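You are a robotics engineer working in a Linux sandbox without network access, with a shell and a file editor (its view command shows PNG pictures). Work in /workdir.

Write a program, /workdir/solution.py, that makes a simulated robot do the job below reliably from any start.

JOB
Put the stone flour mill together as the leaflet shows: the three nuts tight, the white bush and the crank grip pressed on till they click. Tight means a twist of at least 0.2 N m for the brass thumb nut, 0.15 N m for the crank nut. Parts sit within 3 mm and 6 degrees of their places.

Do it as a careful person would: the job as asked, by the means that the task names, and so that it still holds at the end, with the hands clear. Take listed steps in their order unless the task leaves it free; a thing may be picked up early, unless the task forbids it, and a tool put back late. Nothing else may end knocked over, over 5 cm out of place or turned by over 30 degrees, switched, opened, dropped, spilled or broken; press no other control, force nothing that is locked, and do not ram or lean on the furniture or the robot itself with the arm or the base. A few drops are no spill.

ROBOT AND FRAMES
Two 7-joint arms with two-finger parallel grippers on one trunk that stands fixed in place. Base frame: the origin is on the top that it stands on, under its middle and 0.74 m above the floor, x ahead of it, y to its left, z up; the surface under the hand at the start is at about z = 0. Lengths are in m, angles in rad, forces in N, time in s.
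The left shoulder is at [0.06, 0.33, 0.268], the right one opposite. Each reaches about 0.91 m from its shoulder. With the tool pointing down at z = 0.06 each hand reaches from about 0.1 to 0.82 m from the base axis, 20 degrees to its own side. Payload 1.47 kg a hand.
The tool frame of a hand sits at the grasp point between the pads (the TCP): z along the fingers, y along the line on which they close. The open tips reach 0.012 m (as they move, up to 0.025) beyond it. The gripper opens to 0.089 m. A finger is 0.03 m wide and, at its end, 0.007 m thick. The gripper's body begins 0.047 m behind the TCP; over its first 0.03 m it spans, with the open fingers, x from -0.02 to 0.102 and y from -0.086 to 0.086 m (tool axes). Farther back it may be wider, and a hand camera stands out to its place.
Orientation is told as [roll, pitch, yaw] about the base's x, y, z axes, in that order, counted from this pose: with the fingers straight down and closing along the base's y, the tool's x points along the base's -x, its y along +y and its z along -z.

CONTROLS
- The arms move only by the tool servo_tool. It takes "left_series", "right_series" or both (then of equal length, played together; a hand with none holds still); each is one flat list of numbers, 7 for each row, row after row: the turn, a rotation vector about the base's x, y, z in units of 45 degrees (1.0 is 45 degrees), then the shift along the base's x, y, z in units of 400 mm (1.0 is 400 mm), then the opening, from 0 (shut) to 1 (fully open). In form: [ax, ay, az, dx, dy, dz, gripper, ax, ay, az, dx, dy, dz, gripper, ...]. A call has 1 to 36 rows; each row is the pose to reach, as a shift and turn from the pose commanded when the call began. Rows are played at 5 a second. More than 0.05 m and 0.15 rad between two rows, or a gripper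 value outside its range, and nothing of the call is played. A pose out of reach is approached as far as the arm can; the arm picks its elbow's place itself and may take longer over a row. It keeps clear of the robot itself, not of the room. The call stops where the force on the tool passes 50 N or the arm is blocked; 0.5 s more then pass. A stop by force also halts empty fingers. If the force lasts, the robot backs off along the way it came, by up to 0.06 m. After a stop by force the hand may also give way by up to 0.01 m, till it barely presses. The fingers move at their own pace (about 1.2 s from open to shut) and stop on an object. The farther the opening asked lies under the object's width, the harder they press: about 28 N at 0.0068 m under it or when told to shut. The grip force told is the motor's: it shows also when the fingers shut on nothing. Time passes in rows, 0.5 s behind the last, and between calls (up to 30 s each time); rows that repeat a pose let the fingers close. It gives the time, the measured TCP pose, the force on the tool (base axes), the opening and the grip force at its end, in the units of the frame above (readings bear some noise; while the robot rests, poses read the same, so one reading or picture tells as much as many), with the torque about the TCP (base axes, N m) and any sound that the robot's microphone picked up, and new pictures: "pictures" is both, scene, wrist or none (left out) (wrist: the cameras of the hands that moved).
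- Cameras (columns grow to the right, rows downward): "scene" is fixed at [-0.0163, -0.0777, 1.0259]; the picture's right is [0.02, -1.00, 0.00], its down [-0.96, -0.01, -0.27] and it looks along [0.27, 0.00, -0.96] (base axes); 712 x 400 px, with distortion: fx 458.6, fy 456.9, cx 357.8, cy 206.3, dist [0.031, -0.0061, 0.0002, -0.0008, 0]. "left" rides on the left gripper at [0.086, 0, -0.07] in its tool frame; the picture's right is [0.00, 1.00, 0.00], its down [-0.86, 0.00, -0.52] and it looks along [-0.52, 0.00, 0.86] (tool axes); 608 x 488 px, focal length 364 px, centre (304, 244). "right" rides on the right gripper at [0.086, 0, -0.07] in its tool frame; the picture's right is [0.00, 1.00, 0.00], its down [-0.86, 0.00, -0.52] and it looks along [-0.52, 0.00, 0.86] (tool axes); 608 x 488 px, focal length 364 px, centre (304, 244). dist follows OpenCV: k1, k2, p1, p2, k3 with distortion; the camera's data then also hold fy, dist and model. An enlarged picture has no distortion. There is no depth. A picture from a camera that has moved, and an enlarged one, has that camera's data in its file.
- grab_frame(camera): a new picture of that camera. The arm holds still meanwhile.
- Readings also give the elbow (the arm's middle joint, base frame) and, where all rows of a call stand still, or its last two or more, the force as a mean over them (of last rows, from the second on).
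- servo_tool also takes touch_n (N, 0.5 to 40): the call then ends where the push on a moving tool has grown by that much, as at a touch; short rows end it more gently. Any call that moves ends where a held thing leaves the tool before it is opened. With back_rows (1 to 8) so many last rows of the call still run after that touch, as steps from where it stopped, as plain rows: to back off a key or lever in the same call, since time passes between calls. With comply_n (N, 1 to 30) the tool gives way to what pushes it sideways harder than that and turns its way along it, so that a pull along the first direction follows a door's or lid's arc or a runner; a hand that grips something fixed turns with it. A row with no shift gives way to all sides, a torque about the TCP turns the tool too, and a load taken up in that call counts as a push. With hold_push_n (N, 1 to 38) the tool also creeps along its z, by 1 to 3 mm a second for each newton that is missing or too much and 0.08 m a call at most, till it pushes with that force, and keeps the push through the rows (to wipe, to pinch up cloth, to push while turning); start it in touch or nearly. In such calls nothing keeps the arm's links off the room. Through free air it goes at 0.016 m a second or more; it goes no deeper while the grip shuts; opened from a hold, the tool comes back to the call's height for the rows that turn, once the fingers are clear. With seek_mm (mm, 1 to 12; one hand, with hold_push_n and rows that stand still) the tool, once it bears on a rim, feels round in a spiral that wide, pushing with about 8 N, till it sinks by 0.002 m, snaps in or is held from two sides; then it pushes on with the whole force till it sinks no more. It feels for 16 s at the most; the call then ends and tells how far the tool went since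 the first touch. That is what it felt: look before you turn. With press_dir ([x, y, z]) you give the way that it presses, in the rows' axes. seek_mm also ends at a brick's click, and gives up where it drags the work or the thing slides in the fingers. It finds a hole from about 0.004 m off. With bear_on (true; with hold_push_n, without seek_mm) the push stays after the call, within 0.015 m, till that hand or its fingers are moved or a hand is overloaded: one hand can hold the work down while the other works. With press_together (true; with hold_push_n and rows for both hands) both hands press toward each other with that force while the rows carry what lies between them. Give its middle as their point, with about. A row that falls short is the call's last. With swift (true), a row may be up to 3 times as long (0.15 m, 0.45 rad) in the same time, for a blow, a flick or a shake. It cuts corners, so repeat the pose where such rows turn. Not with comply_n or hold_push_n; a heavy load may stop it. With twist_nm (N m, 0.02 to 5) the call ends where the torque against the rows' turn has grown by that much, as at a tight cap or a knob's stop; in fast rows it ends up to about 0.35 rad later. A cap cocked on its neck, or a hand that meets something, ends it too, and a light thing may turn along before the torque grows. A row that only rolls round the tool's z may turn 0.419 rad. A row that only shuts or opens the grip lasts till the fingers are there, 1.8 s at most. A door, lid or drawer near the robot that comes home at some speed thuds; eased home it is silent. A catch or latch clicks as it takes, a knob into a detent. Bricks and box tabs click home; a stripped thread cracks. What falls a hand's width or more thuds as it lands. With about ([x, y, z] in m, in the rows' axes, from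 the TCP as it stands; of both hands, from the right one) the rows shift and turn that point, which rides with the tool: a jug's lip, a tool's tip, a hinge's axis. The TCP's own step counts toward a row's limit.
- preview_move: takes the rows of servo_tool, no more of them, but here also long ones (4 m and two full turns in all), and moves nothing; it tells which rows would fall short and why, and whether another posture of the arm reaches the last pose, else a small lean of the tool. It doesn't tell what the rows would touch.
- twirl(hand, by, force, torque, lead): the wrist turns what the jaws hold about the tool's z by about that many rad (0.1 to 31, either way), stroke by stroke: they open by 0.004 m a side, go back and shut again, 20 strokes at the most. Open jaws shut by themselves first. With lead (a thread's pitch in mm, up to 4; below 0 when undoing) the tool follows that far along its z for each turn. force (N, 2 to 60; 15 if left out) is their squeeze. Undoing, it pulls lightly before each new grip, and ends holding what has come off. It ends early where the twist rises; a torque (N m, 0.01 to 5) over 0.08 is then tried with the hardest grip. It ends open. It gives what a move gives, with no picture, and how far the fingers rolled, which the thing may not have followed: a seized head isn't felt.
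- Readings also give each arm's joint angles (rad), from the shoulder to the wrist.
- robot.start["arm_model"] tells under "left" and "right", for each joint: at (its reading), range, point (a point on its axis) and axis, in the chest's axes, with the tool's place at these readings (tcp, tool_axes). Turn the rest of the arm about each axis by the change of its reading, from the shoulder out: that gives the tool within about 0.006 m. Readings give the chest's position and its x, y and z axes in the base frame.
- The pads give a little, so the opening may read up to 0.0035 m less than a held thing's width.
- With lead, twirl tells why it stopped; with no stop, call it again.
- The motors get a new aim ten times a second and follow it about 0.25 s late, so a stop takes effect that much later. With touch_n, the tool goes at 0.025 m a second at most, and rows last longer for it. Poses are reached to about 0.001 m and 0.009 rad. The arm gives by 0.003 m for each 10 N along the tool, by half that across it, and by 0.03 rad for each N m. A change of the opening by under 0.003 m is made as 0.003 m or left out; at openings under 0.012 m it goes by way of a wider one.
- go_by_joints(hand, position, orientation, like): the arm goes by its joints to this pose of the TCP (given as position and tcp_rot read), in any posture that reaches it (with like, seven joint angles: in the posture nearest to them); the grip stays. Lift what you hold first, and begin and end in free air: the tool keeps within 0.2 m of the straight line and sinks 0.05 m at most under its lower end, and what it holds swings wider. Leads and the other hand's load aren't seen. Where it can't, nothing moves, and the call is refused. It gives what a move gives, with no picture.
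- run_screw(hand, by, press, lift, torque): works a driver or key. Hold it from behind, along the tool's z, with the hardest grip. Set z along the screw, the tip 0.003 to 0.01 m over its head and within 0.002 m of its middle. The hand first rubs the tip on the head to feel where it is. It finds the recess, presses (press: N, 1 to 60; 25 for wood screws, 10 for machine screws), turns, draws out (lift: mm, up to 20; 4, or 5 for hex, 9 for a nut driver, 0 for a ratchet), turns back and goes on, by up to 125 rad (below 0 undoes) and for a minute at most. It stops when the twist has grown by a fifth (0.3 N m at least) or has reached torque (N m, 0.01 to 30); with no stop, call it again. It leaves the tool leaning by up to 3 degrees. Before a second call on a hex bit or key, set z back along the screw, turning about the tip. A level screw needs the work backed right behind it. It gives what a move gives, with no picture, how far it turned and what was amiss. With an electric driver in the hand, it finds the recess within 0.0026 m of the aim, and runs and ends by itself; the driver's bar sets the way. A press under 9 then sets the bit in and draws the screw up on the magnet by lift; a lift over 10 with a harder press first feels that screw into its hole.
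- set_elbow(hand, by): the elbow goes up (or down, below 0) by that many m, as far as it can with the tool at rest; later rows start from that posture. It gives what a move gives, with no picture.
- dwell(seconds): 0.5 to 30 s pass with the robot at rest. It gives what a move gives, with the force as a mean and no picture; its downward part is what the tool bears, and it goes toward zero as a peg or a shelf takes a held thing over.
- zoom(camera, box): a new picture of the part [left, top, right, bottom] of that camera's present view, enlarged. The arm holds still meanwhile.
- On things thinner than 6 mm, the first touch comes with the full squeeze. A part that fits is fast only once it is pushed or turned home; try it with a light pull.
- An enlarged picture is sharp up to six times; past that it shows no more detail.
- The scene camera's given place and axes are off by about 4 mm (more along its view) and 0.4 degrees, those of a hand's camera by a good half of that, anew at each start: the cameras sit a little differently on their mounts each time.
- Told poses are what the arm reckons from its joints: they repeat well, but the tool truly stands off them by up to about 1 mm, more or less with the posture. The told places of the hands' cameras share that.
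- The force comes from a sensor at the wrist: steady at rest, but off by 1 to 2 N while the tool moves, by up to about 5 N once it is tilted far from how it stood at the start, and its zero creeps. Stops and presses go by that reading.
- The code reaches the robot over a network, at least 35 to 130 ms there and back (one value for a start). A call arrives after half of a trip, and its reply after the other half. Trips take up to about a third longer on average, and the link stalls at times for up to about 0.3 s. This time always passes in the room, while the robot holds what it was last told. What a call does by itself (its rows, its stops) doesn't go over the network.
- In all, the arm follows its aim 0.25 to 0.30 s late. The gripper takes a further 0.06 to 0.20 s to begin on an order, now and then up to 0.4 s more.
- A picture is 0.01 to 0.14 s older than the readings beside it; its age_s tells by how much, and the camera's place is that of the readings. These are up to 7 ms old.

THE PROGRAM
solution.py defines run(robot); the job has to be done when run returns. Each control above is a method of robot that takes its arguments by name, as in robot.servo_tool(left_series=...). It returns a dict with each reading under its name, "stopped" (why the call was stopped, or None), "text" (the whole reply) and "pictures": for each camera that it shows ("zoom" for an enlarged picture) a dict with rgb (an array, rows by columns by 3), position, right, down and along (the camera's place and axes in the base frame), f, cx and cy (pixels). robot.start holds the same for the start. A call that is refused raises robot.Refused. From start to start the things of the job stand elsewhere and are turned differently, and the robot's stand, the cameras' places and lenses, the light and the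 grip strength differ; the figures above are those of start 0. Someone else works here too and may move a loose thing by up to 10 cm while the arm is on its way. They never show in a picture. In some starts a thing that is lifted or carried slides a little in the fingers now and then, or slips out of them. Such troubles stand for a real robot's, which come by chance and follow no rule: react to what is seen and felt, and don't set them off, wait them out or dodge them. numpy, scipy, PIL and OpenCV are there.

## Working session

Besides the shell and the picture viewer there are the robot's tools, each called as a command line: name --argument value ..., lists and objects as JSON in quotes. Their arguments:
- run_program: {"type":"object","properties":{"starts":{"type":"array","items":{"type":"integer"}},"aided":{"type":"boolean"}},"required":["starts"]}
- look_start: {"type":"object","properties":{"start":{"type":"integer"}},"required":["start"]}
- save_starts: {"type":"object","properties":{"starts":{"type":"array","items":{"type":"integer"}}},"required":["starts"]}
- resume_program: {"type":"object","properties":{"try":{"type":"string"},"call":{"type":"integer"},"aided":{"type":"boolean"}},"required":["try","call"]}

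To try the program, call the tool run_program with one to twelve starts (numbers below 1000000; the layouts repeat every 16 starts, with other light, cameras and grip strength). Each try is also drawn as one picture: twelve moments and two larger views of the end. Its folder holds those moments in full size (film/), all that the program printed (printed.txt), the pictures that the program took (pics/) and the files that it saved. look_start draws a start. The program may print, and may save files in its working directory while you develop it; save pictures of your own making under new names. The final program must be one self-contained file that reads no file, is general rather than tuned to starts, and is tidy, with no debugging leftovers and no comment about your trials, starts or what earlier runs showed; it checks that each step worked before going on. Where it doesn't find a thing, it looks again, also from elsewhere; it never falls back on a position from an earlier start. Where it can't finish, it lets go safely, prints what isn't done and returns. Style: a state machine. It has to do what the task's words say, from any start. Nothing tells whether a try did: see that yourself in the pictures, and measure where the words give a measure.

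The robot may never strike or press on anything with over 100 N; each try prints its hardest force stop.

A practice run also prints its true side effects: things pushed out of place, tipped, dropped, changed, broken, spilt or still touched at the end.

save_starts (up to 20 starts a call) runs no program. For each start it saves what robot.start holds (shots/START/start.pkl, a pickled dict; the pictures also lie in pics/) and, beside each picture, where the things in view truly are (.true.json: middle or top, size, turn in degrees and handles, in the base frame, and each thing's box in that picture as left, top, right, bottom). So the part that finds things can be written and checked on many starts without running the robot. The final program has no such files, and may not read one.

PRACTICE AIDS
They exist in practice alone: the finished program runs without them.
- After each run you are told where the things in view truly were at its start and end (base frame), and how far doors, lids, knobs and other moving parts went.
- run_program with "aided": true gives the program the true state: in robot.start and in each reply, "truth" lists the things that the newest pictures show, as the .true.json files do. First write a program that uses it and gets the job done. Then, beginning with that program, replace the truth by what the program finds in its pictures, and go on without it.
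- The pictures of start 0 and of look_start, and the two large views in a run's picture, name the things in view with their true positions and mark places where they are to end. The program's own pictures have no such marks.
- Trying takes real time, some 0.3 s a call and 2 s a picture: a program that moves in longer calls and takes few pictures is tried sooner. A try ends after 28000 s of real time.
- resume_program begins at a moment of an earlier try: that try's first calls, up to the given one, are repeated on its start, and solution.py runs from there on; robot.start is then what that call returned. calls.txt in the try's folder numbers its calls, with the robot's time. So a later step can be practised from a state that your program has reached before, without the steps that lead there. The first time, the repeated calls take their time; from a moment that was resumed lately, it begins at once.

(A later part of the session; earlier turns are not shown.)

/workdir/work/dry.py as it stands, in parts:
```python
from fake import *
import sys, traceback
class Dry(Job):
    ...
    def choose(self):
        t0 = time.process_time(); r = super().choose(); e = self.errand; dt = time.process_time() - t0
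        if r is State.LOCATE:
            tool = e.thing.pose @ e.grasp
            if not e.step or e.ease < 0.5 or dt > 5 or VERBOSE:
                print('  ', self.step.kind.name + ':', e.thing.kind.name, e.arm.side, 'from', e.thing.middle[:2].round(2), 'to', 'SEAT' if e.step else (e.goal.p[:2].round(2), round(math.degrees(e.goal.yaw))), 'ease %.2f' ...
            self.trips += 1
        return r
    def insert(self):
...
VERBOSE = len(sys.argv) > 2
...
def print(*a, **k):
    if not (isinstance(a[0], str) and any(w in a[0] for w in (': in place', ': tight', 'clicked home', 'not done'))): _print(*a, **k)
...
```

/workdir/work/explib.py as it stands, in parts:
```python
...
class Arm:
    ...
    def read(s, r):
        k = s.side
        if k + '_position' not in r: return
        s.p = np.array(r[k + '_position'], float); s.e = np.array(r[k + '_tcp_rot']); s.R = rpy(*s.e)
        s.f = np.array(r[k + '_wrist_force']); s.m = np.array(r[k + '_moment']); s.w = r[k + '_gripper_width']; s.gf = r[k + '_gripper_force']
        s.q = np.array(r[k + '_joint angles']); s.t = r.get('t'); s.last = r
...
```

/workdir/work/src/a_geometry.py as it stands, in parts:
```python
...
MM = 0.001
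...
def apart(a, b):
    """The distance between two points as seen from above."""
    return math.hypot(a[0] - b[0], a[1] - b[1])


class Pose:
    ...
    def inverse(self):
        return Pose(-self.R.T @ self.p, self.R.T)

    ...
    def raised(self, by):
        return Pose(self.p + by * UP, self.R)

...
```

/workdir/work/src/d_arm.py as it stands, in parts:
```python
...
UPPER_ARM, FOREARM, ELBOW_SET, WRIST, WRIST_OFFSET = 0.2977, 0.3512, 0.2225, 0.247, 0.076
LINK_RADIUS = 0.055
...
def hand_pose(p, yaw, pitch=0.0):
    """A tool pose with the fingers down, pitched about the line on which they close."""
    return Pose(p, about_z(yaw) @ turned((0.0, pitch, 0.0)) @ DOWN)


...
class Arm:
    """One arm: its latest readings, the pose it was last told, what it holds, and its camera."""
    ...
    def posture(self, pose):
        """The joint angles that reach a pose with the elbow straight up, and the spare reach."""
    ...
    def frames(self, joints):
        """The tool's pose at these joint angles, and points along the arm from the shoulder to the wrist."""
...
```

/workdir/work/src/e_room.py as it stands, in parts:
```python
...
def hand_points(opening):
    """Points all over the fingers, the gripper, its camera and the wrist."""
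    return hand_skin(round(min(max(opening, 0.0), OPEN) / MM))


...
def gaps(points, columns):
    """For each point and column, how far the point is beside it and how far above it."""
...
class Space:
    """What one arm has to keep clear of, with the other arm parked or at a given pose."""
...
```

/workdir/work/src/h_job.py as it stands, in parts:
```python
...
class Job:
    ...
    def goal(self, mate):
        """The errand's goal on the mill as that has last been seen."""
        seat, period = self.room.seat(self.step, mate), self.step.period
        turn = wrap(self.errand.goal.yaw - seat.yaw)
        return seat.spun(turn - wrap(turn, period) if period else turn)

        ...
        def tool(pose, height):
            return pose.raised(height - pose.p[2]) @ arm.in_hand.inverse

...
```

```bash
cd /workdir/work; cat src/f_find.py; cat b.txt | tail -80
```

```text
# ---------------------------------------------------------------- finding things on the table

CLUTTER_TOP = 0.27


def tones(view):
    """A picture's lightness and hue on a log scale, and where it is even."""
    tone = cv2.GaussianBlur(np.log(view.rgb.astype(np.float32) + 20), (0, 0), 0.9)
    light = tone.mean(axis=2)
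    slope = np.hypot(*(cv2.Sobel(light, -1, *d, scale=1 / 8) for d in ((1, 0), (0, 1))))
    return light, tone - light[..., None], slope < 0.012 + 2.2 * np.percentile(slope[::4, ::4], 30)


def patches(mask):
    """The connected patches of a mask, as labels and the size of each."""
    _, labels, stats, _ = cv2.connectedComponentsWithStats(mask.astype(np.uint8), connectivity=4)
    return labels, stats[:, cv2.CC_STAT_AREA] * (np.arange(len(stats)) > 0)


def table_grey(views):
    """The table's lightness and hue as one camera shows them: those of the largest even, grey patch."""
    greys = []
    for light, hue, even in map(tones, views):
        labels, sizes = patches(even & (light > 4.2) & (np.abs(hue).max(axis=2) < 0.16))
        patch = labels == sizes.argmax()
        greys.append([np.median(light[patch]), *np.median(hue[patch], axis=0)])
    return np.median(greys, axis=0)


class Shot:
    """A wide view of the table: where it shows bare table, and all colours as they differ from the table's.
    The robot's own links, given as points, are never taken for table."""

    def __init__(self, view, grey, links=()):
        light, hue, even = tones(view)
        light, hue = light - grey[0], hue - grey[1:].astype(np.float32)
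        plain = (even & (np.linalg.norm(hue, axis=2) < 0.025) & (light > -0.7) & (light < 0.35)).astype(np.uint8)
        for point in links:
            if view.grain(point) > 0.05 / view.f:
                cv2.circle(plain, np.round(view.project(point)).astype(int).tolist(), int(0.07 / view.grain(point)), 0, -1)
        grain = view.pose.p[2] / view.f
        gap = cv2.getStructuringElement(cv2.MORPH_ELLIPSE, (1 + 2 * round(5 * MM / grain),) * 2)
        labels, sizes = patches(cv2.morphologyEx(plain, cv2.MORPH_OPEN, gap))
        self.view, self.bare = view, (sizes * grain ** 2 > 0.004)[labels].astype(np.uint8)
        light -= np.median(light[self.bare > 0]) if self.bare.any() else 0.0
        self.colours = np.dstack([light, hue[..., 0], hue[..., 2]]).astype(np.float16)

    def colour_of(self, thing):
        pixels = self.view.project(thing.corners)
        low, high = np.maximum(pixels.min(0), 0), np.minimum(pixels.max(0), self.view.size - 1)
        grid = np.stack(np.meshgrid(*np.linspace(low, high, 22).T), -1).reshape(-1, 2)
        on_it = hidden(self.view.on_level(grid, -MM), self.view.pose.p, [(thing.kind.solids, thing.pose)])
        columns, rows = np.round(grid[on_it] if on_it.any() else grid).astype(int).T
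        return np.median(self.colours[rows, columns].astype(float), axis=0)

    def sight_of(self, thing):
        """The share of a part that is in the picture and clear of the fingers."""
        points, view = np.vstack([thing.corners, (thing.corners + thing.middle) / 2]), self.view
        return np.mean(view.shows(view.project(points), 0) & ~hidden(points, view.pose.p, view.bodies))

    def sees_through(self, thing):
        pixel = self.view.project(thing.middle)
        return bool(self.view.shows(pixel) and self.bare[int(pixel[1]), int(pixel[0])])

    def confirm(self, agreed):
        """Keeps only the bare patches that other pictures bear out in good part."""
        labels, sizes = patches(self.bare)
        self.bare &= (np.bincount(labels.ravel(), agreed.ravel()) > 0.25 * sizes)[labels]

    def forget(self, thing):
        """Counts a part, with the shadow round it, as bare table, unless something else hides it."""
        near, round_it = np.zeros((2, *self.bare.shape), np.uint8)
        for outline in outlines(thing.kind, thing.pose, self.view.project):
            for mask, width in ((near, 0.018), (round_it, 0.05)):
                cv2.fillPoly(mask, [outline], 1)
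                cv2.polylines(mask, [outline], True, 1, max(1, int(width / max(self.view.grain(thing.pose.p), 1e-4))))
        if 3 * np.sum(self.bare[round_it > near]) > np.sum(round_it > near):
            self.bare |= near


def outlines(kind, pose, project):
    """Polygons that together cover a part in a picture or on a map."""
    for solid in kind.solids:
        if not isinstance(solid, Wire):
            pixels = np.round(project(pose(solid_points(solid)))).astype(np.int32)
            is_plate = isinstance(solid, Prism) and solid.high[2] < 0.01 and abs(pose.R[2, 2]) > 0.9
            yield from np.split(pixels, 2) if is_plate else [cv2.convexHull(pixels)]


class Chart:
    """A grid over the table; rows run along y and columns along x."""

    def __init__(self, cell):
        self.cell, self.low = cell, np.array([-0.04, -0.84])
        self.size = [round(0.88 / cell), round(1.68 / cell)]

    def place(self, columns, rows):
        return self.low[0] + self.cell * columns, self.low[1] + self.cell * rows

    def warp(self, view, z):
        """The mapping from a picture to the grid, laid at this height."""
        pixels = (view.size * np.array([(0.3, 0.3), (0.7, 0.3), (0.7, 0.7), (0.3, 0.7)])).astype(np.float32)
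        cells = (view.on_level(pixels, z)[:, :2] - self.low) / self.cell
        return cv2.getPerspectiveTransform(pixels, cells.astype(np.float32))

    def empty(self, shots, z):
        """How many pictures see through each cell, at this height, to bare table."""
        return sum(cv2.warpPerspective(shot.bare, self.warp(shot.view, z), self.size, flags=cv2.INTER_NEAREST)
                   for shot in shots)


def guises(kind, fallen):
    """How a part may be met on the table: as it is laid out or, if it has fallen, any way up."""
    on_side, upside_down = turned((0.0, math.pi / 2 - 0.048 * (kind is GRIP), 0.0)), turned((0.0, math.pi, 0.0))
    attitudes = [np.eye(3)] if fallen or kind not in (GRIP, SHAFT) else []
    if kind is GRIP or (fallen and kind is not BASE and kind.height > 0.3 * (kind.high - kind.low)[1]):
        attitudes.append(on_side)
    if fallen and kind in (DRAWER, RUNNER, NUT, HOPPER, LID, BUSH, CRANK_NUT, GRIP):
        attitudes.append(upside_down)
    return [Thing(kind, resting(kind, R)) for R in attitudes] + [Thing(HOLDER, Pose())] * (kind is SHAFT)


def candidates(guise, shots, chart):
    """The places where an island in the bare table has about the outline of a part, the likeliest first."""
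    kind, body = guise.kind, max(guise.kind.solids, key=lambda solid: np.prod(solid.high - solid.low))
    filled = np.float32(chart.empty(shots, 0.7 * guise.pose(solid_points(body))[:, 2].max()) == 0)
    half = int((extent(kind.solids)[1] + 0.016) / chart.cell)
    poses = [guise.pose.spun(yaw, 0 * UP) for yaw in np.arange(0, guise.period - 0.01, TURN / 24)]
    poses, scores = poses if guise.period > SIXTH else [guise.pose], []
    for pose in poses:
        shape = np.zeros((2 * half + 1,) * 2, np.uint8)
        for outline in outlines(kind, pose, lambda points: points[:, :2] / chart.cell + half):
            cv2.fillPoly(shape, [outline], 1)
        outside = cv2.distanceTransform(1 - shape, cv2.DIST_L2, 3) * chart.cell
        core, rim = outside <= 2.5 * MM, (outside > 6 * MM) & (outside < 14 * MM)
        scores.append(cv2.filter2D(filled, -1, (core / core.sum() - rim / rim.sum()).astype(np.float32)))
    which, score = np.argmax(scores, axis=0), np.max(scores, axis=0)
    while score.max() > 0.3:
        _, peak, _, (column, row) = cv2.minMaxLoc(score)
        cv2.circle(score, (column, row), int(0.016 / chart.cell), 0.0, -1)
        yield peak, Thing(kind, poses[which[row, column]].shifted((*chart.place(column, row), 0)))


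def likeness(thing, shots):
    """Sets a candidate's place right, and tells how well the nearest pictures bear out its edges and colour."""
    kind = thing.kind
    shots = sorted((shot for shot in shots if shot.sight_of(thing) > 0.4),
                   key=lambda shot: np.linalg.norm(thing.middle - shot.view.pose.p) - shot.sight_of(thing))[:4]

    def off_colour():
        misses = [np.linalg.norm((shot.colour_of(thing) - kind.colour) / kind.shades) for shot in shots]
        return np.percentile(misses, 25) if shots else math.inf

    if off_colour() > 4:
        return 0.0
    turns = np.radians(range(-12, 13, 3) if thing.period > SIXTH else (0,))
    spread = (5 * MM, 5 * MM, 0, 0, 0, 0.1 * (len(turns) > 1))
    freedom = Freedom((9 * MM, 9 * MM, 0), spread, [(0, 0, turn) for turn in turns])
    views = [shot.view.cut(thing.corners, 0.02) for shot in shots]
    poses = [search_pose(kind.solids, thing.pose, view, freedom, (), view.grain(thing.pose.p)) for view in views]
    middles = np.array([pose(kind.middle) for pose in poses])
    scatter = np.linalg.norm(middles - np.median(middles, axis=0), axis=1)
    fit = fit_model(kind.solids, poses[scatter.argmin()], views, Freedom((0, 0, 0), spread))
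    thing.pose = fit.pose
    return fit.share - 0.15 * max(off_colour() - 1, 0) - 0.02 * np.median(scatter) / MM - 0.15 / len(views)


def overlap(a, b):
    points = [np.vstack([thing.pose(part_points(thing.kind)), thing.middle * (1, 1, 0)]) for thing in (a, b)]
    return min(clearance(points[0], b.columns), clearance(points[1], a.columns)) < -4 * MM


def proposals(kind, known, fallen, shots):
    """Candidates for a part, each with a score, leaving out what stands where known things do."""
    for guise in guises(kind, fallen):
        fresh = ((outline, thing) for outline, thing in candidates(guise, shots, Chart(2 * MM))
                 if not any(overlap(thing, other) for other in known))
        for outline, thing in itertools.islice(fresh, int(8 + 0.2 / extent(kind.solids)[1])):
            yield likeness(thing, shots) + 0.5 * outline - 0.1 * (thing.pose.lean > 3), thing


def find_parts(wanted, known, room, shots, least):
    """Shares the likely places out among the wanted parts. The kit's parts lie together, so what lies far from
    the rest counts for less, and so does a place where a close look did not find the part."""
    found = sorted(((score, kind, thing) for kind in dict.fromkeys(wanted)
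                    for score, thing in proposals(kind, known, room.upset, shots) if score > least),
                   key=lambda entry: -entry[0])
    if not found:
        return []
    centre = np.median([thing.middle for thing in known or [entry[2] for entry in found[:12]]], axis=0)
    places, worth, choices = [], np.zeros((len(wanted), len(found))), {}
    for score, kind, thing in found:
        score -= max(apart(thing.middle, centre) - 0.45, 0) + least
        score -= 0.15 * sum(other.kind is kind and apart(other.middle, thing.middle) < 0.012 for other in room.doubts)
        place = next((i for i, other in enumerate(places) if overlap(thing, other)), len(places))
        places += [thing] * (place == len(places))
        for row in (row for row, other in enumerate(wanted) if other is kind and score > worth[row, place]):
            worth[row, place], choices[row, place] = score, thing
    return [choices[pair] for pair in zip(*linear_sum_assignment(worth, maximize=True)) if pair in choices]


def lettered_way(base, shots):
    """The base's pose or its half turn, whichever has the bright lettering over the drawer's opening."""
    strip = level(np.mgrid[-40:41:2, -41:-28:2].reshape(2, -1).T, 47) * MM

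    def brightness(pose):
        return sum(np.mean(sampled(shot.view.rgb, shot.view.project(pose(strip))))
                   for shot in shots if shot.sight_of(base) > 0.9)

    return max((base.pose, base.pose.spun(math.pi)), key=brightness)


def camera_tilts(albums, things):
    """For each camera's album of shots, the small turn about the finger tips that makes them all agree on where
    the parts are. The parts are moved to those places."""
    tips, sightings = MOUNT.inverse((0, 0, tip_length(OPEN))), []
    freedom = Freedom((5 * MM, 5 * MM, 0), (5 * MM, 5 * MM, 0, 0, 0, 0))
    for (camera, album), (number, thing) in itertools.product(enumerate(albums), enumerate(things)):
        for view in (shot.view for shot in album if shot.sight_of(thing) == 1):
            fit = fit_model(thing.kind.solids, thing.pose, [view.cut(thing.corners, 0.012)], freedom)
            if fit.share > 0.5:
                sightings.append((camera, number, view.pose, view.pose.inverse(fit.pose(thing.kind.middle))))

    def unpack(values):
        turns, shifts = values[:6].reshape(2, 3) * 0.002, level(values[6:].reshape(-1, 2), 0) * 0.01
        return [Pose(tips - turned(turn) @ tips, turned(turn)) for turn in turns], shifts

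    def misses(values):
        tilts, shifts = unpack(values)
        middles = [thing.middle + shift for thing, shift in zip(things, shifts)]
        rays = [unit((pose @ tilts[camera]).inverse(middles[number])) - unit(seen)
                for camera, number, pose, seen in sightings]
        return np.concatenate([0.5 * values, np.ravel(rays) / 0.001])

    tilts, shifts = unpack(least_squares(misses, np.zeros(6 + 2 * len(things)), loss="soft_l1", ftol=1e-4).x)
    for thing, shift in zip(things, shifts):
        thing.pose = thing.pose.shifted(shift)
    return tilts


def map_room(room, shots):
    """Notes the bare table, and everything else that the pictures can't see through as columns of clutter."""
    chart = Chart(8 * MM)
    agreed = np.uint8(chart.empty(shots, 0.0) > 1)
    for shot in shots:
        shot.confirm(cv2.warpPerspective(agreed, chart.warp(shot.view, 0.0), shot.view.size.tolist(),
                                         flags=cv2.INTER_NEAREST | cv2.WARP_INVERSE_MAP))
        for thing in room.things:
            shot.forget(thing)
    labels, sizes = patches(chart.empty(shots, 0.0) > 0)
    x, y = chart.place(*np.meshgrid(*map(np.arange, chart.size)))
    room.floor = np.stack([x, y, 0 * x], axis=-1)[::2, ::2][((labels == sizes.argmax()) & (x > 0.1))[::2, ::2]]
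    standing, heights = x > 0.06, np.zeros_like(x)
    for foot in (np.zeros(2), *(arm.shoulder for arm in room.arms)):
        standing &= np.hypot(x - foot[0], y - foot[1]) > 0.11
    for z in np.arange(4 * MM, CLUTTER_TOP, 0.02):
        standing &= chart.empty(shots, z) == 0
        heights[standing] = z + 0.02
    room.clutter = [column(room.floor[:, 0].max() + 0.11, 0, 1, half=(0.1, 1))]
    for i, strip in enumerate(heights.T):
        for top, cells in itertools.groupby(enumerate(strip), key=lambda cell: cell[1]):
            rows = [row for row, _ in cells]
            if top:
                half = np.array([1, len(rows)]) * chart.cell / 2
                room.clutter.append(column(*chart.place(i, np.mean(rows)), top, half=tuple(half)))
   cork pad: cork pad right from [0.18 0.01] to SEAT ease 0.32 w 47 lean 0.00 cpu 0
   drawer: drawer right from [ 0.29 -0.47] to (array([ 0.31, -0.43]), 30) ease 1.04 w 12 lean 0.20 cpu 0
   drawer: drawer right from [ 0.3  -0.41] to SEAT ease 0.25 w 12 lean 0.00 cpu 0
   runner stone: runner stone left from [0.67 0.09] to SEAT ease 0.41 w 48 lean 0.00 cpu 0
   bridge: bridge left from [0.55 0.03] to (array([0.58, 0.07]), 90) ease 1.11 w 59 lean 0.00 cpu 0
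   lid: lid right from [ 0.43 -0.42] to SEAT ease 0.44 w 59 lean 0.00 cpu 0
   bush: bush right from [ 0.21 -0.34] to (array([ 0.25, -0.25]), 0) ease 1.18 w 27 lean 0.40 cpu 0
   crank nut: crank nut right from [0.34 0.05] to (array([0.34, 0.07]), 0) ease 1.17 w 27 lean 0.40 cpu 1
   crank grip: crank grip right from [0.4  0.15] to (array([0.39, 0.12]), 150) ease 0.58 w 25 lean 0.60 cpu 0
   => finished True trips 24 sim 479 calls 297 cpu 11
layout 13
   cork pad: cork pad left from [0.14 0.25] to (array([0.25, 0.25]), -60) ease 0.74 w 47 lean 0.40 cpu 1
   drawer: drawer right from [ 0.1  -0.11] to (array([ 0.16, -0.13]), -30) ease 0.63 w 12 lean 0.20 cpu 0
   drawer: lid right from [0.19 0.08] to (array([0.2 , 0.25]), -150) ease 1.09 w 59 lean 0.40 cpu 0
   drawer: drawer right from [ 0.17 -0.1 ] to SEAT ease 0.36 w 12 lean 0.00 cpu 0
   runner stone: runner stone left from [0.26 0.43] to SEAT ease 0.26 w 48 lean 0.00 cpu 0
   brass nut: brass nut right from [0.12 0.04] to (array([0.14, 0.06]), 30) ease 1.12 w 25 lean 0.40 cpu 0
   brass nut: brass nut right from [0.14 0.06] to SEAT ease 0.43 w 25 lean 0.00 cpu 0
   lid: lid left from [0.2  0.25] to (array([0.26, 0.25]), -90) ease 1.13 w 59 lean 0.40 cpu 1
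   bush: bush right from [ 0.1  -0.21] to (array([ 0.18, -0.07]), -60) ease 1.10 w 27 lean 0.40 cpu 0
   crank nut: crank nut left from [0.04 0.1 ] to SEAT ease 0.04 w 27 lean 0.00 cpu 0
   crank grip: crank grip left from [0.4  0.46] to (array([0.5 , 0.42]), 90) ease 0.34 w 25 lean 0.60 cpu 1
   => finished True trips 26 sim 556 calls 333 cpu 13
layout 14
   drawer: drawer right from [ 0.41 -0.31] to (array([ 0.45, -0.32]), 60) ease 1.09 w 55 lean 0.20 cpu 0
   drawer: hopper right from [ 0.21 -0.11] to (array([ 0.23, -0.23]), -60) ease 1.17 w 60 lean 0.20 cpu 0
   drawer: pillar right from [ 0.17 -0.03] to (array([0.26, 0.06]), 0) ease 1.17 w 18 lean 0.20 cpu 0
   drawer: drawer right from [ 0.42 -0.31] to SEAT ease 0.25 w 12 lean 0.00 cpu 0
   bed stone: bed stone right from [0.07 0.09] to (array([0.17, 0.02]), 0) ease 0.37 w 48 lean 0.20 cpu 0
   bed stone: bed stone right from [0.17 0.02] to SEAT ease 0.35 w 48 lean 0.00 cpu 0
   bridge: bridge left from [0.57 0.06] to SEAT ease 0.17 w 59 lean 0.00 cpu 0
   brass nut: brass nut right from [ 0.3  -0.37] to SEAT ease 0.29 w 25 lean 0.00 cpu 0
   brass nut: brass nut right from [ 0.09 -0.21] to (array([ 0.17, -0.17]), 30) ease 1.14 w 25 lean 0.40 cpu 0
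   brass nut: brass nut right from [ 0.17 -0.17] to SEAT ease 0.38 w 25 lean 0.00 cpu 0
   hopper: hopper right from [ 0.23 -0.23] to SEAT ease 0.46 w 60 lean 0.00 cpu 0
   lid: lid right from [ 0.34 -0.46] to SEAT ease 0.23 w 59 lean 0.00 cpu 0
   crank: crank right from [ 0.15 -0.4 ] to (array([ 0.28, -0.27]), 150) ease 0.85 w 24 lean 0.40 cpu 1
   crank grip: crank grip left from [0.43 0.19] to (array([0.41, 0.12]), -120) ease 0.22 w 25 lean 0.60 cpu 0
   => finished True trips 26 sim 549 calls 326 cpu 12
layout 15
   cork pad: cork pad left from [0.42 0.29] to SEAT ease 0.31 w 47 lean 0.00 cpu 0
   drawer: casing left from [0.21 0.13] to (array([0.36, 0.06]), 0) ease 1.12 w 60 lean 0.20 cpu 0
   drawer: drawer left from [ 0.4  -0.28] to SEAT ease 0.28 w 12 lean 0.00 cpu 0
   spring: spring left from [0.21 0.28] to (array([0.2 , 0.15]), 60) ease 1.17 w 14 lean 0.40 cpu 0
   runner stone: runner stone left from [0.33 0.39] to SEAT ease 0.18 w 48 lean 0.00 cpu 0
   brass nut: brass nut right from [ 0.32 -0.  ] to SEAT ease 0.07 w 25 lean 0.00 cpu 0
   lid: lid left from [ 0.1  -0.16] to (array([ 0.12, -0.14]), -30) ease 1.11 w 59 lean 0.40 cpu 0
   crank grip: crank grip right from [0.5 0.3] to (array([0.34, 0.14]), 150) ease 1.10 w 25 lean 0.90 cpu 0
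   NO ROUTE left [0.219 0.111 0.189] -> [0.28 0.73 0.34] load None comfort -1.00 park
crank grip: could not look at a part from close by: the left hand did not get there
   crank grip: crank grip right from [0.5 0.3] to (array([0.34, 0.14]), 150) ease 1.10 w 25 lean 0.90 cpu 0
   NO ROUTE left [0.219 0.111 0.189] -> [0.28 0.73 0.34] load None comfort -1.00 park
crank grip: could not look at a part from close by: the left hand did not get there
   crank grip: crank grip right from [0.5 0.3] to (array([0.34, 0.14]), 150) ease 1.10 w 25 lean 0.90 cpu 0
   NO ROUTE left [0.219 0.111 0.189] -> [0.28 0.73 0.34] load None comfort -1.00 park
crank grip: could not look at a part from close by: the left hand did not get there
   crank grip: crank grip right from [0.5 0.3] to (array([0.34, 0.14]), 150) ease 1.10 w 25 lean 0.90 cpu 0
   NO ROUTE left [0.219 0.111 0.189] -> [0.28 0.73 0.34] load None comfort -1.00 park
crank grip: could not look at a part from close by: the left hand did not get there
   crank grip: crank grip right from [0.5 0.3] to (array([0.34, 0.14]), 150) ease 1.10 w 25 lean 0.90 cpu 0
   NO ROUTE left [0.219 0.111 0.189] -> [0.28 0.73 0.34] load None comfort -1.00 park
crank grip: could not look at a part from close by: the left hand did not get there
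   crank grip: crank grip right from [0.5 0.3] to (array([0.34, 0.14]), 150) ease 1.10 w 25 lean 0.90 cpu 0
   NO ROUTE left [0.219 0.111 0.189] -> [0.28 0.73 0.34] load None comfort -1.00 park
crank grip: could not look at a part from close by: the left hand did not get there
   crank grip: crank grip right from [0.5 0.3] to (array([0.34, 0.14]), 150) ease 1.10 w 25 lean 0.90 cpu 0
   NO ROUTE left [0.219 0.111 0.189] -> [0.28 0.73 0.34] load None comfort -1.00 park
crank grip: could not look at a part from close by: the left hand did not get there
   crank grip: crank grip right from [0.5 0.3] to (array([0.34, 0.14]), 150) ease 1.10 w 25 lean 0.90 cpu 0
   NO ROUTE left [0.219 0.111 0.189] -> [0.28 0.73 0.34] load None comfort -1.00 park
crank grip: could not look at a part from close by: the left hand did not get there
   crank grip: crank grip right from [0.5 0.3] to (array([0.34, 0.14]), 150) ease 1.10 w 25 lean 0.90 cpu 0
   NO ROUTE left [0.219 0.111 0.189] -> [0.28 0.73 0.34] load None comfort -1.00 park
crank grip: could not look at a part from close by: the left hand did not get there
   crank grip: crank grip right from [0.5 0.3] to (array([0.34, 0.14]), 150) ease 1.10 w 25 lean 0.90 cpu 0
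   NO ROUTE left [0.219 0.111 0.189] -> [0.28 0.73 0.34] load None comfort -1.00 park
crank grip: could not look at a part from close by: the left hand did not get there
   NO ROUTE left [0.219 0.111 0.189] -> [0.28 0.73 0.34] load None comfort -1.00 park
crank grip: could not take the hands away and report: the left hand did not get there
   => finished False trips 31 sim 417 calls 266 cpu 15
```

```bash
cd /workdir/work; cat > why.py <<'EOF'
from fake import *
def why(space, tool, points, rise=0.06):
    arm = space.arm; out = {}
    for tag, t in (('', tool), ('^', tool.raised(rise))):
        j, reach = arm.posture(t); w = t((0, 0, -WRIST))
        out['q5' + tag] = (2.75 - abs(j[4])) / 0.6; out['q7' + tag] = (2.75 - abs(j[6])) / 0.6; out['q6' + tag] = (j[5] - 0.35) / 0.3; out['reach' + tag] = (reach - 0.008) / 0.04
        for a in space.room.arms: out['wrist' + a.side[0] + tag] = (apart(w, a.shoulder) - 0.185) / 0.04
    links = arm.frames(arm.posture(tool)[0])[1]
    out['table'] = (tool(points[points[:, 2] < -0.03])[:, 2].min() - 3 * MM) / 0.012
    for tag, pts, cols, r in (('hand', tool(points), space.for_hand, 0), ('links', links, space.for_links, LINK_RADIUS)):
        beside, above = gaps(pts, cols)
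        gap = np.hypot(np.maximum(beside, 0), np.maximum(above, 0)) + np.minimum(np.maximum(beside, above), 0) - r
        i, k = np.unravel_index(gap.argmin(), gap.shape)
        out['%s(pt %s col %s top %.2f)' % (tag, (tool.inverse(pts[i]) / MM).round() if tag == 'hand' else pts[i].round(2), cols[k][:2].round(2), cols[k][7])] = (gap.min() - 3 * MM) / 0.012
    return ' '.join('%s=%.2f' % kv for kv in sorted(out.items(), key=lambda kv: kv[1])[:2])
EOF
python3 - <<'EOF'
import re
s = open('/workdir/work/dry.py').read()
s = s.replace('from fake import *', 'from why import *')
s = s.replace("            self.trips += 1\n", """            if e.ease < 0.5 and VERBOSE:
                sp = Space(self.room, e.arm, (e.thing,))
                print('        pick ', why(sp, tool, hand_points(e.hold.opening)))
                print('        place', why(sp, e.goal.raised(0.01 if e.step else 0) @ e.grasp, hand_points(e.hold.opening)))
            self.trips += 1
""")
s = s.replace("if not e.step or e.ease < 0.5 or dt > 5 or VERBOSE:", "if not e.step or e.ease < 0.5 or dt > 5:")
open('/workdir/work/dry.py', 'w').write(s)
EOF
python3 dry.py 4,2 v
```

```text
layout 4
   drawer: drawer left from [ 0.21 -0.17] to (array([ 0.22, -0.13]), -150) ease 1.12 w 55 lean 0.00 cpu 0
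   drawer: washer right from [0.27 0.06] to (array([0.31, 0.15]), -90) ease 0.60 w 21 lean 0.00 cpu 0
   drawer: drawer left from [ 0.23 -0.15] to SEAT ease 0.30 w 12 lean 0.00 cpu 0
        pick  q6=0.68 q6^=1.22
        place hand(pt [15. 21. 14.] col [0.35 0.03] top 0.05)=0.42 q6=0.48
   spring: spring left from [0.37 0.36] to SEAT ease 0.18 w 14 lean 0.00 cpu 0
        pick  q6=0.09 q6^=0.94
        place hand(pt [  0. -15.  19.] col [0.35 0.03] top 0.08)=0.67 q6=1.13
   bed stone: bed stone left from [0.2  0.23] to (array([0.22, 0.18]), 0) ease 1.08 w 48 lean 0.40 cpu 1
   pillar: pillar left from [ 0.21 -0.34] to (array([ 0.28, -0.15]), -30) ease 1.16 w 18 lean 0.40 cpu 1
   brass nut: brass nut left from [ 0.17 -0.25] to (array([ 0.23, -0.15]), -60) ease 1.16 w 25 lean 0.40 cpu 0
   lid: lid right from [ 0.39 -0.36] to SEAT ease 0.27 w 59 lean 0.00 cpu 0
        pick  q6=0.14 q6^=0.94
        place hand(pt [  0. -38.  17.] col [0.35 0.03] top 0.16)=1.16 q6=2.14
   bush: bush right from [ 0.22 -0.41] to (array([ 0.26, -0.26]), 30) ease 1.16 w 27 lean 0.20 cpu 1
   washer: washer right from [0.31 0.15] to (array([0.34, 0.18]), -90) ease 1.11 w 21 lean 0.40 cpu 1
   crank grip: crank grip right from [0.6  0.09] to (array([0.54, 0.15]), -30) ease 0.15 w 25 lean 0.60 cpu 0
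        pick  hand(pt [ 81. -17. -62.] col [0.49 0.08] top 0.03)=0.09 q6=1.42
        place links(pt [0.31 0.14 0.25] col [0.35 0.11] top 0.20)=0.43 q7=0.98
   => finished True trips 27 sim 596 calls 355 cpu 15
layout 2
   pillar: pillar right from [ 0.14 -0.2 ] to (array([ 0.23, -0.07]), -60) ease 1.12 w 18 lean 0.40 cpu 0
   pillar: pillar left from [ 0.13 -0.25] to (array([ 0.23, -0.09]), -60) ease 0.58 w 18 lean 0.40 cpu 0
   casing: casing left from [0.2  0.26] to (array([0.25, 0.22]), 0) ease 1.18 w 60 lean 0.40 cpu 0
   brass nut: brass nut left from [ 0.51 -0.3 ] to (array([ 0.41, -0.1 ]), 90) ease 0.35 w 25 lean 0.40 cpu 1
        pick  hand(pt [-15.  28.  24.] col [ 0.55 -0.28] top 0.02)=0.32 q7^=0.39
        place q6=2.30 reach^=2.65
   bush: bush right from [ 0.39 -0.35] to SEAT ease 0.35 w 27 lean 0.00 cpu 0
        pick  q6=0.22 q6^=1.02
        place hand(pt [  0. -29.  24.] col [0.32 0.06] top 0.17)=0.88 q6=2.28
   crank: crank right from [ 0.41 -0.29] to SEAT ease 0.33 w 14 lean 0.00 cpu 1
        pick  q6=0.21 q6^=0.92
        place hand(pt [15. 15. 25.] col [0.32 0.06] top 0.18)=0.99 q6=2.32
   washer: washer left from [0.2  0.43] to (array([0.25, 0.3 ]), -30) ease 1.13 w 21 lean 0.40 cpu 1
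   washer: washer left from [0.25 0.3 ] to SEAT ease 0.28 w 21 lean 0.00 cpu 0
        pick  wristl=0.15 wristl^=0.15
        place hand(pt [  0. -19.  24.] col [0.3  0.04] top 0.18)=0.89 q7=1.82
   crank nut: crank nut left from [0.39 0.42] to SEAT ease 0.35 w 27 lean 0.00 cpu 0
        pick  q6=0.23 q6^=0.97
        place hand(pt [  0. -22.  24.] col [0.32 0.06] top 0.20)=1.66 q6=2.56
crank grip: found no way to bring it
   RESURVEY
   => finished False trips 23 sim 465 calls 283 cpu 12
```

```bash
cd /workdir/work; cat > t9.py <<'EOF'
from why import *
rb = Kin(0); arm = Arm(rb, 'left')
print(arm.model['range'])
for z in (0.0, 0.02, 0.06, 0.12):
    print('z', z)
    for d in (0.19, 0.22, 0.25, 0.28, 0.31, 0.34, 0.38, 0.45, 0.55):
        t = hand_pose((0.06 + d, 0.33, z), math.pi)
        j, r = arm.posture(t)
        print('  ', d, j, 'err', np.linalg.norm(arm.frames(j)[0].p - t.p).round(4))
EOF
python3 t9.py; grep -h "errand" /workdir/runs/0*/printed.txt | tail -30
```

```text
[[-3.054  3.054]
 [-2.025  2.059]
 [-3.054  3.054]
 [-0.052  3.159]
 [-3.054  3.054]
 [-1.658  3.107]
 [-3.054  3.054]]
z 0.0
   0.19 [-0.    -0.309  0.     3.226 -0.     0.228 -0.   ] err 0.002
   0.22 [-0.    -0.19   0.     3.123 -0.     0.211 -0.   ] err 0.002
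   0.25 [-0.    -0.096  0.     3.023 -0.     0.218 -0.   ] err 0.002
   0.28 [-0.    -0.016  0.     2.923 -0.     0.237 -0.   ] err 0.002
   0.31 [-0.     0.058  0.     2.822 -0.     0.264 -0.   ] err 0.002
   0.34 [-0.     0.128  0.     2.72  -0.     0.297 -0.   ] err 0.002
   0.38 [-0.     0.217  0.     2.58  -0.     0.347 -0.   ] err 0.0019
   0.45 [-0.     0.371  0.     2.324 -0.     0.45  -0.   ] err 0.0019
   0.55 [-0.     0.606  0.     1.911 -0.     0.628 -0.   ] err 0.0017
z 0.02
   0.19 [-0.    -0.494  0.     3.232 -0.     0.406 -0.   ] err 0.002
   0.22 [-0.    -0.335  0.     3.128 -0.     0.351 -0.   ] err 0.002
   0.25 [-0.    -0.215  0.     3.027 -0.     0.332 -0.   ] err 0.002
   0.28 [-0.    -0.116  0.     2.926 -0.     0.334 -0.   ] err 0.002
   0.31 [-0.    -0.03   0.     2.825 -0.     0.349 -0.   ] err 0.002
   0.34 [-0.     0.05   0.     2.722 -0.     0.372 -0.   ] err 0.002
   0.38 [-0.     0.149  0.     2.583 -0.     0.412 -0.   ] err 0.0019
   0.45 [-0.     0.316  0.     2.326 -0.     0.502 -0.   ] err 0.0019
   0.55 [-0.     0.562  0.     1.913 -0.     0.669 -0.   ] err 0.0017
z 0.06
   0.19 [-0.    -0.792  0.     3.209 -0.     0.727 -0.   ] err 0.0019
   0.22 [-0.    -0.583  0.     3.111 -0.     0.616 -0.   ] err 0.002
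   0.25 [-0.    -0.426  0.     3.013 -0.     0.558 -0.   ] err 0.002
   0.28 [-0.    -0.299  0.     2.914 -0.     0.529 -0.   ] err 0.002
   0.31 [-0.    -0.19   0.     2.814 -0.     0.52  -0.   ] err 0.002
   0.34 [-0.    -0.093  0.     2.713 -0.     0.525 -0.   ] err 0.0019
   0.38 [-0.     0.025  0.     2.574 -0.     0.546 -0.   ] err 0.0019
   0.45 [-0.     0.214  0.     2.318 -0.     0.612 -0.   ] err 0.0018
   0.55 [-0.     0.482  0.     1.906 -0.     0.756 -0.   ] err 0.0017
z 0.12
   0.19 [-0.    -1.025  0.     3.105 -0.     1.065 -0.   ] err 0.0018
   0.22 [-0.    -0.82   0.     3.025 -0.     0.94  -0.   ] err 0.0018
   0.25 [-0.    -0.65   0.     2.939 -0.     0.855 -0.   ] err 0.0019
   0.28 [-0.    -0.506  0.     2.85  -0.     0.8   -0.   ] err 0.0019
   0.31 [-0.    -0.38   0.     2.757 -0.     0.767 -0.   ] err 0.0019
   0.34 [-0.    -0.267  0.     2.66  -0.     0.751 -0.   ] err 0.0019
   0.38 [-0.    -0.13   0.     2.527 -0.     0.748 -0.   ] err 0.0019
   0.45 [-0.     0.086  0.     2.277 -0.     0.782 -0.   ] err 0.0018
   0.55 [-0.     0.381  0.     1.866 -0.     0.897 -0.   ] err 0.0016
  errand crank nut left from [665.8  46.    8.6] to SEAT ease 1.09 w 27.2 lean 0.00 q7 2.0 1.8
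  errand crank nut left from [661.28  49.47   8.6 ] to SEAT ease 1.14 w 27.2 lean 0.00 q7 2.0 1.3
  errand crank nut left from [665.8  46.    8.6] to SEAT ease 1.09 w 27.2 lean 0.00 q7 2.0 1.8
  errand crank nut left from [660.99  49.47   8.6 ] to SEAT ease 1.14 w 27.2 lean 0.00 q7 2.0 1.3
  errand crank grip left from [301.   268.    11.84] to [490.  65.   0.] ease 0.50 w 24.6 lean 0.60 q7 0.5 -2.5
  errand crank nut left from [665.8  46.    8.6] to SEAT ease 1.09 w 27.2 lean 0.00 q7 2.0 1.8
  errand crank nut left from [661.79  49.78   8.6 ] to SEAT ease 1.14 w 27.2 lean 0.00 q7 2.0 1.3
  errand crank grip left from [301.   268.    11.84] to [490.  65.   0.] ease 0.50 w 24.6 lean 0.60 q7 0.5 -2.5
  errand crank grip left from [488.97  64.56  18.75] to SEAT ease 1.15 w 24.6 lean 0.00 q7 0.8 0.9
```

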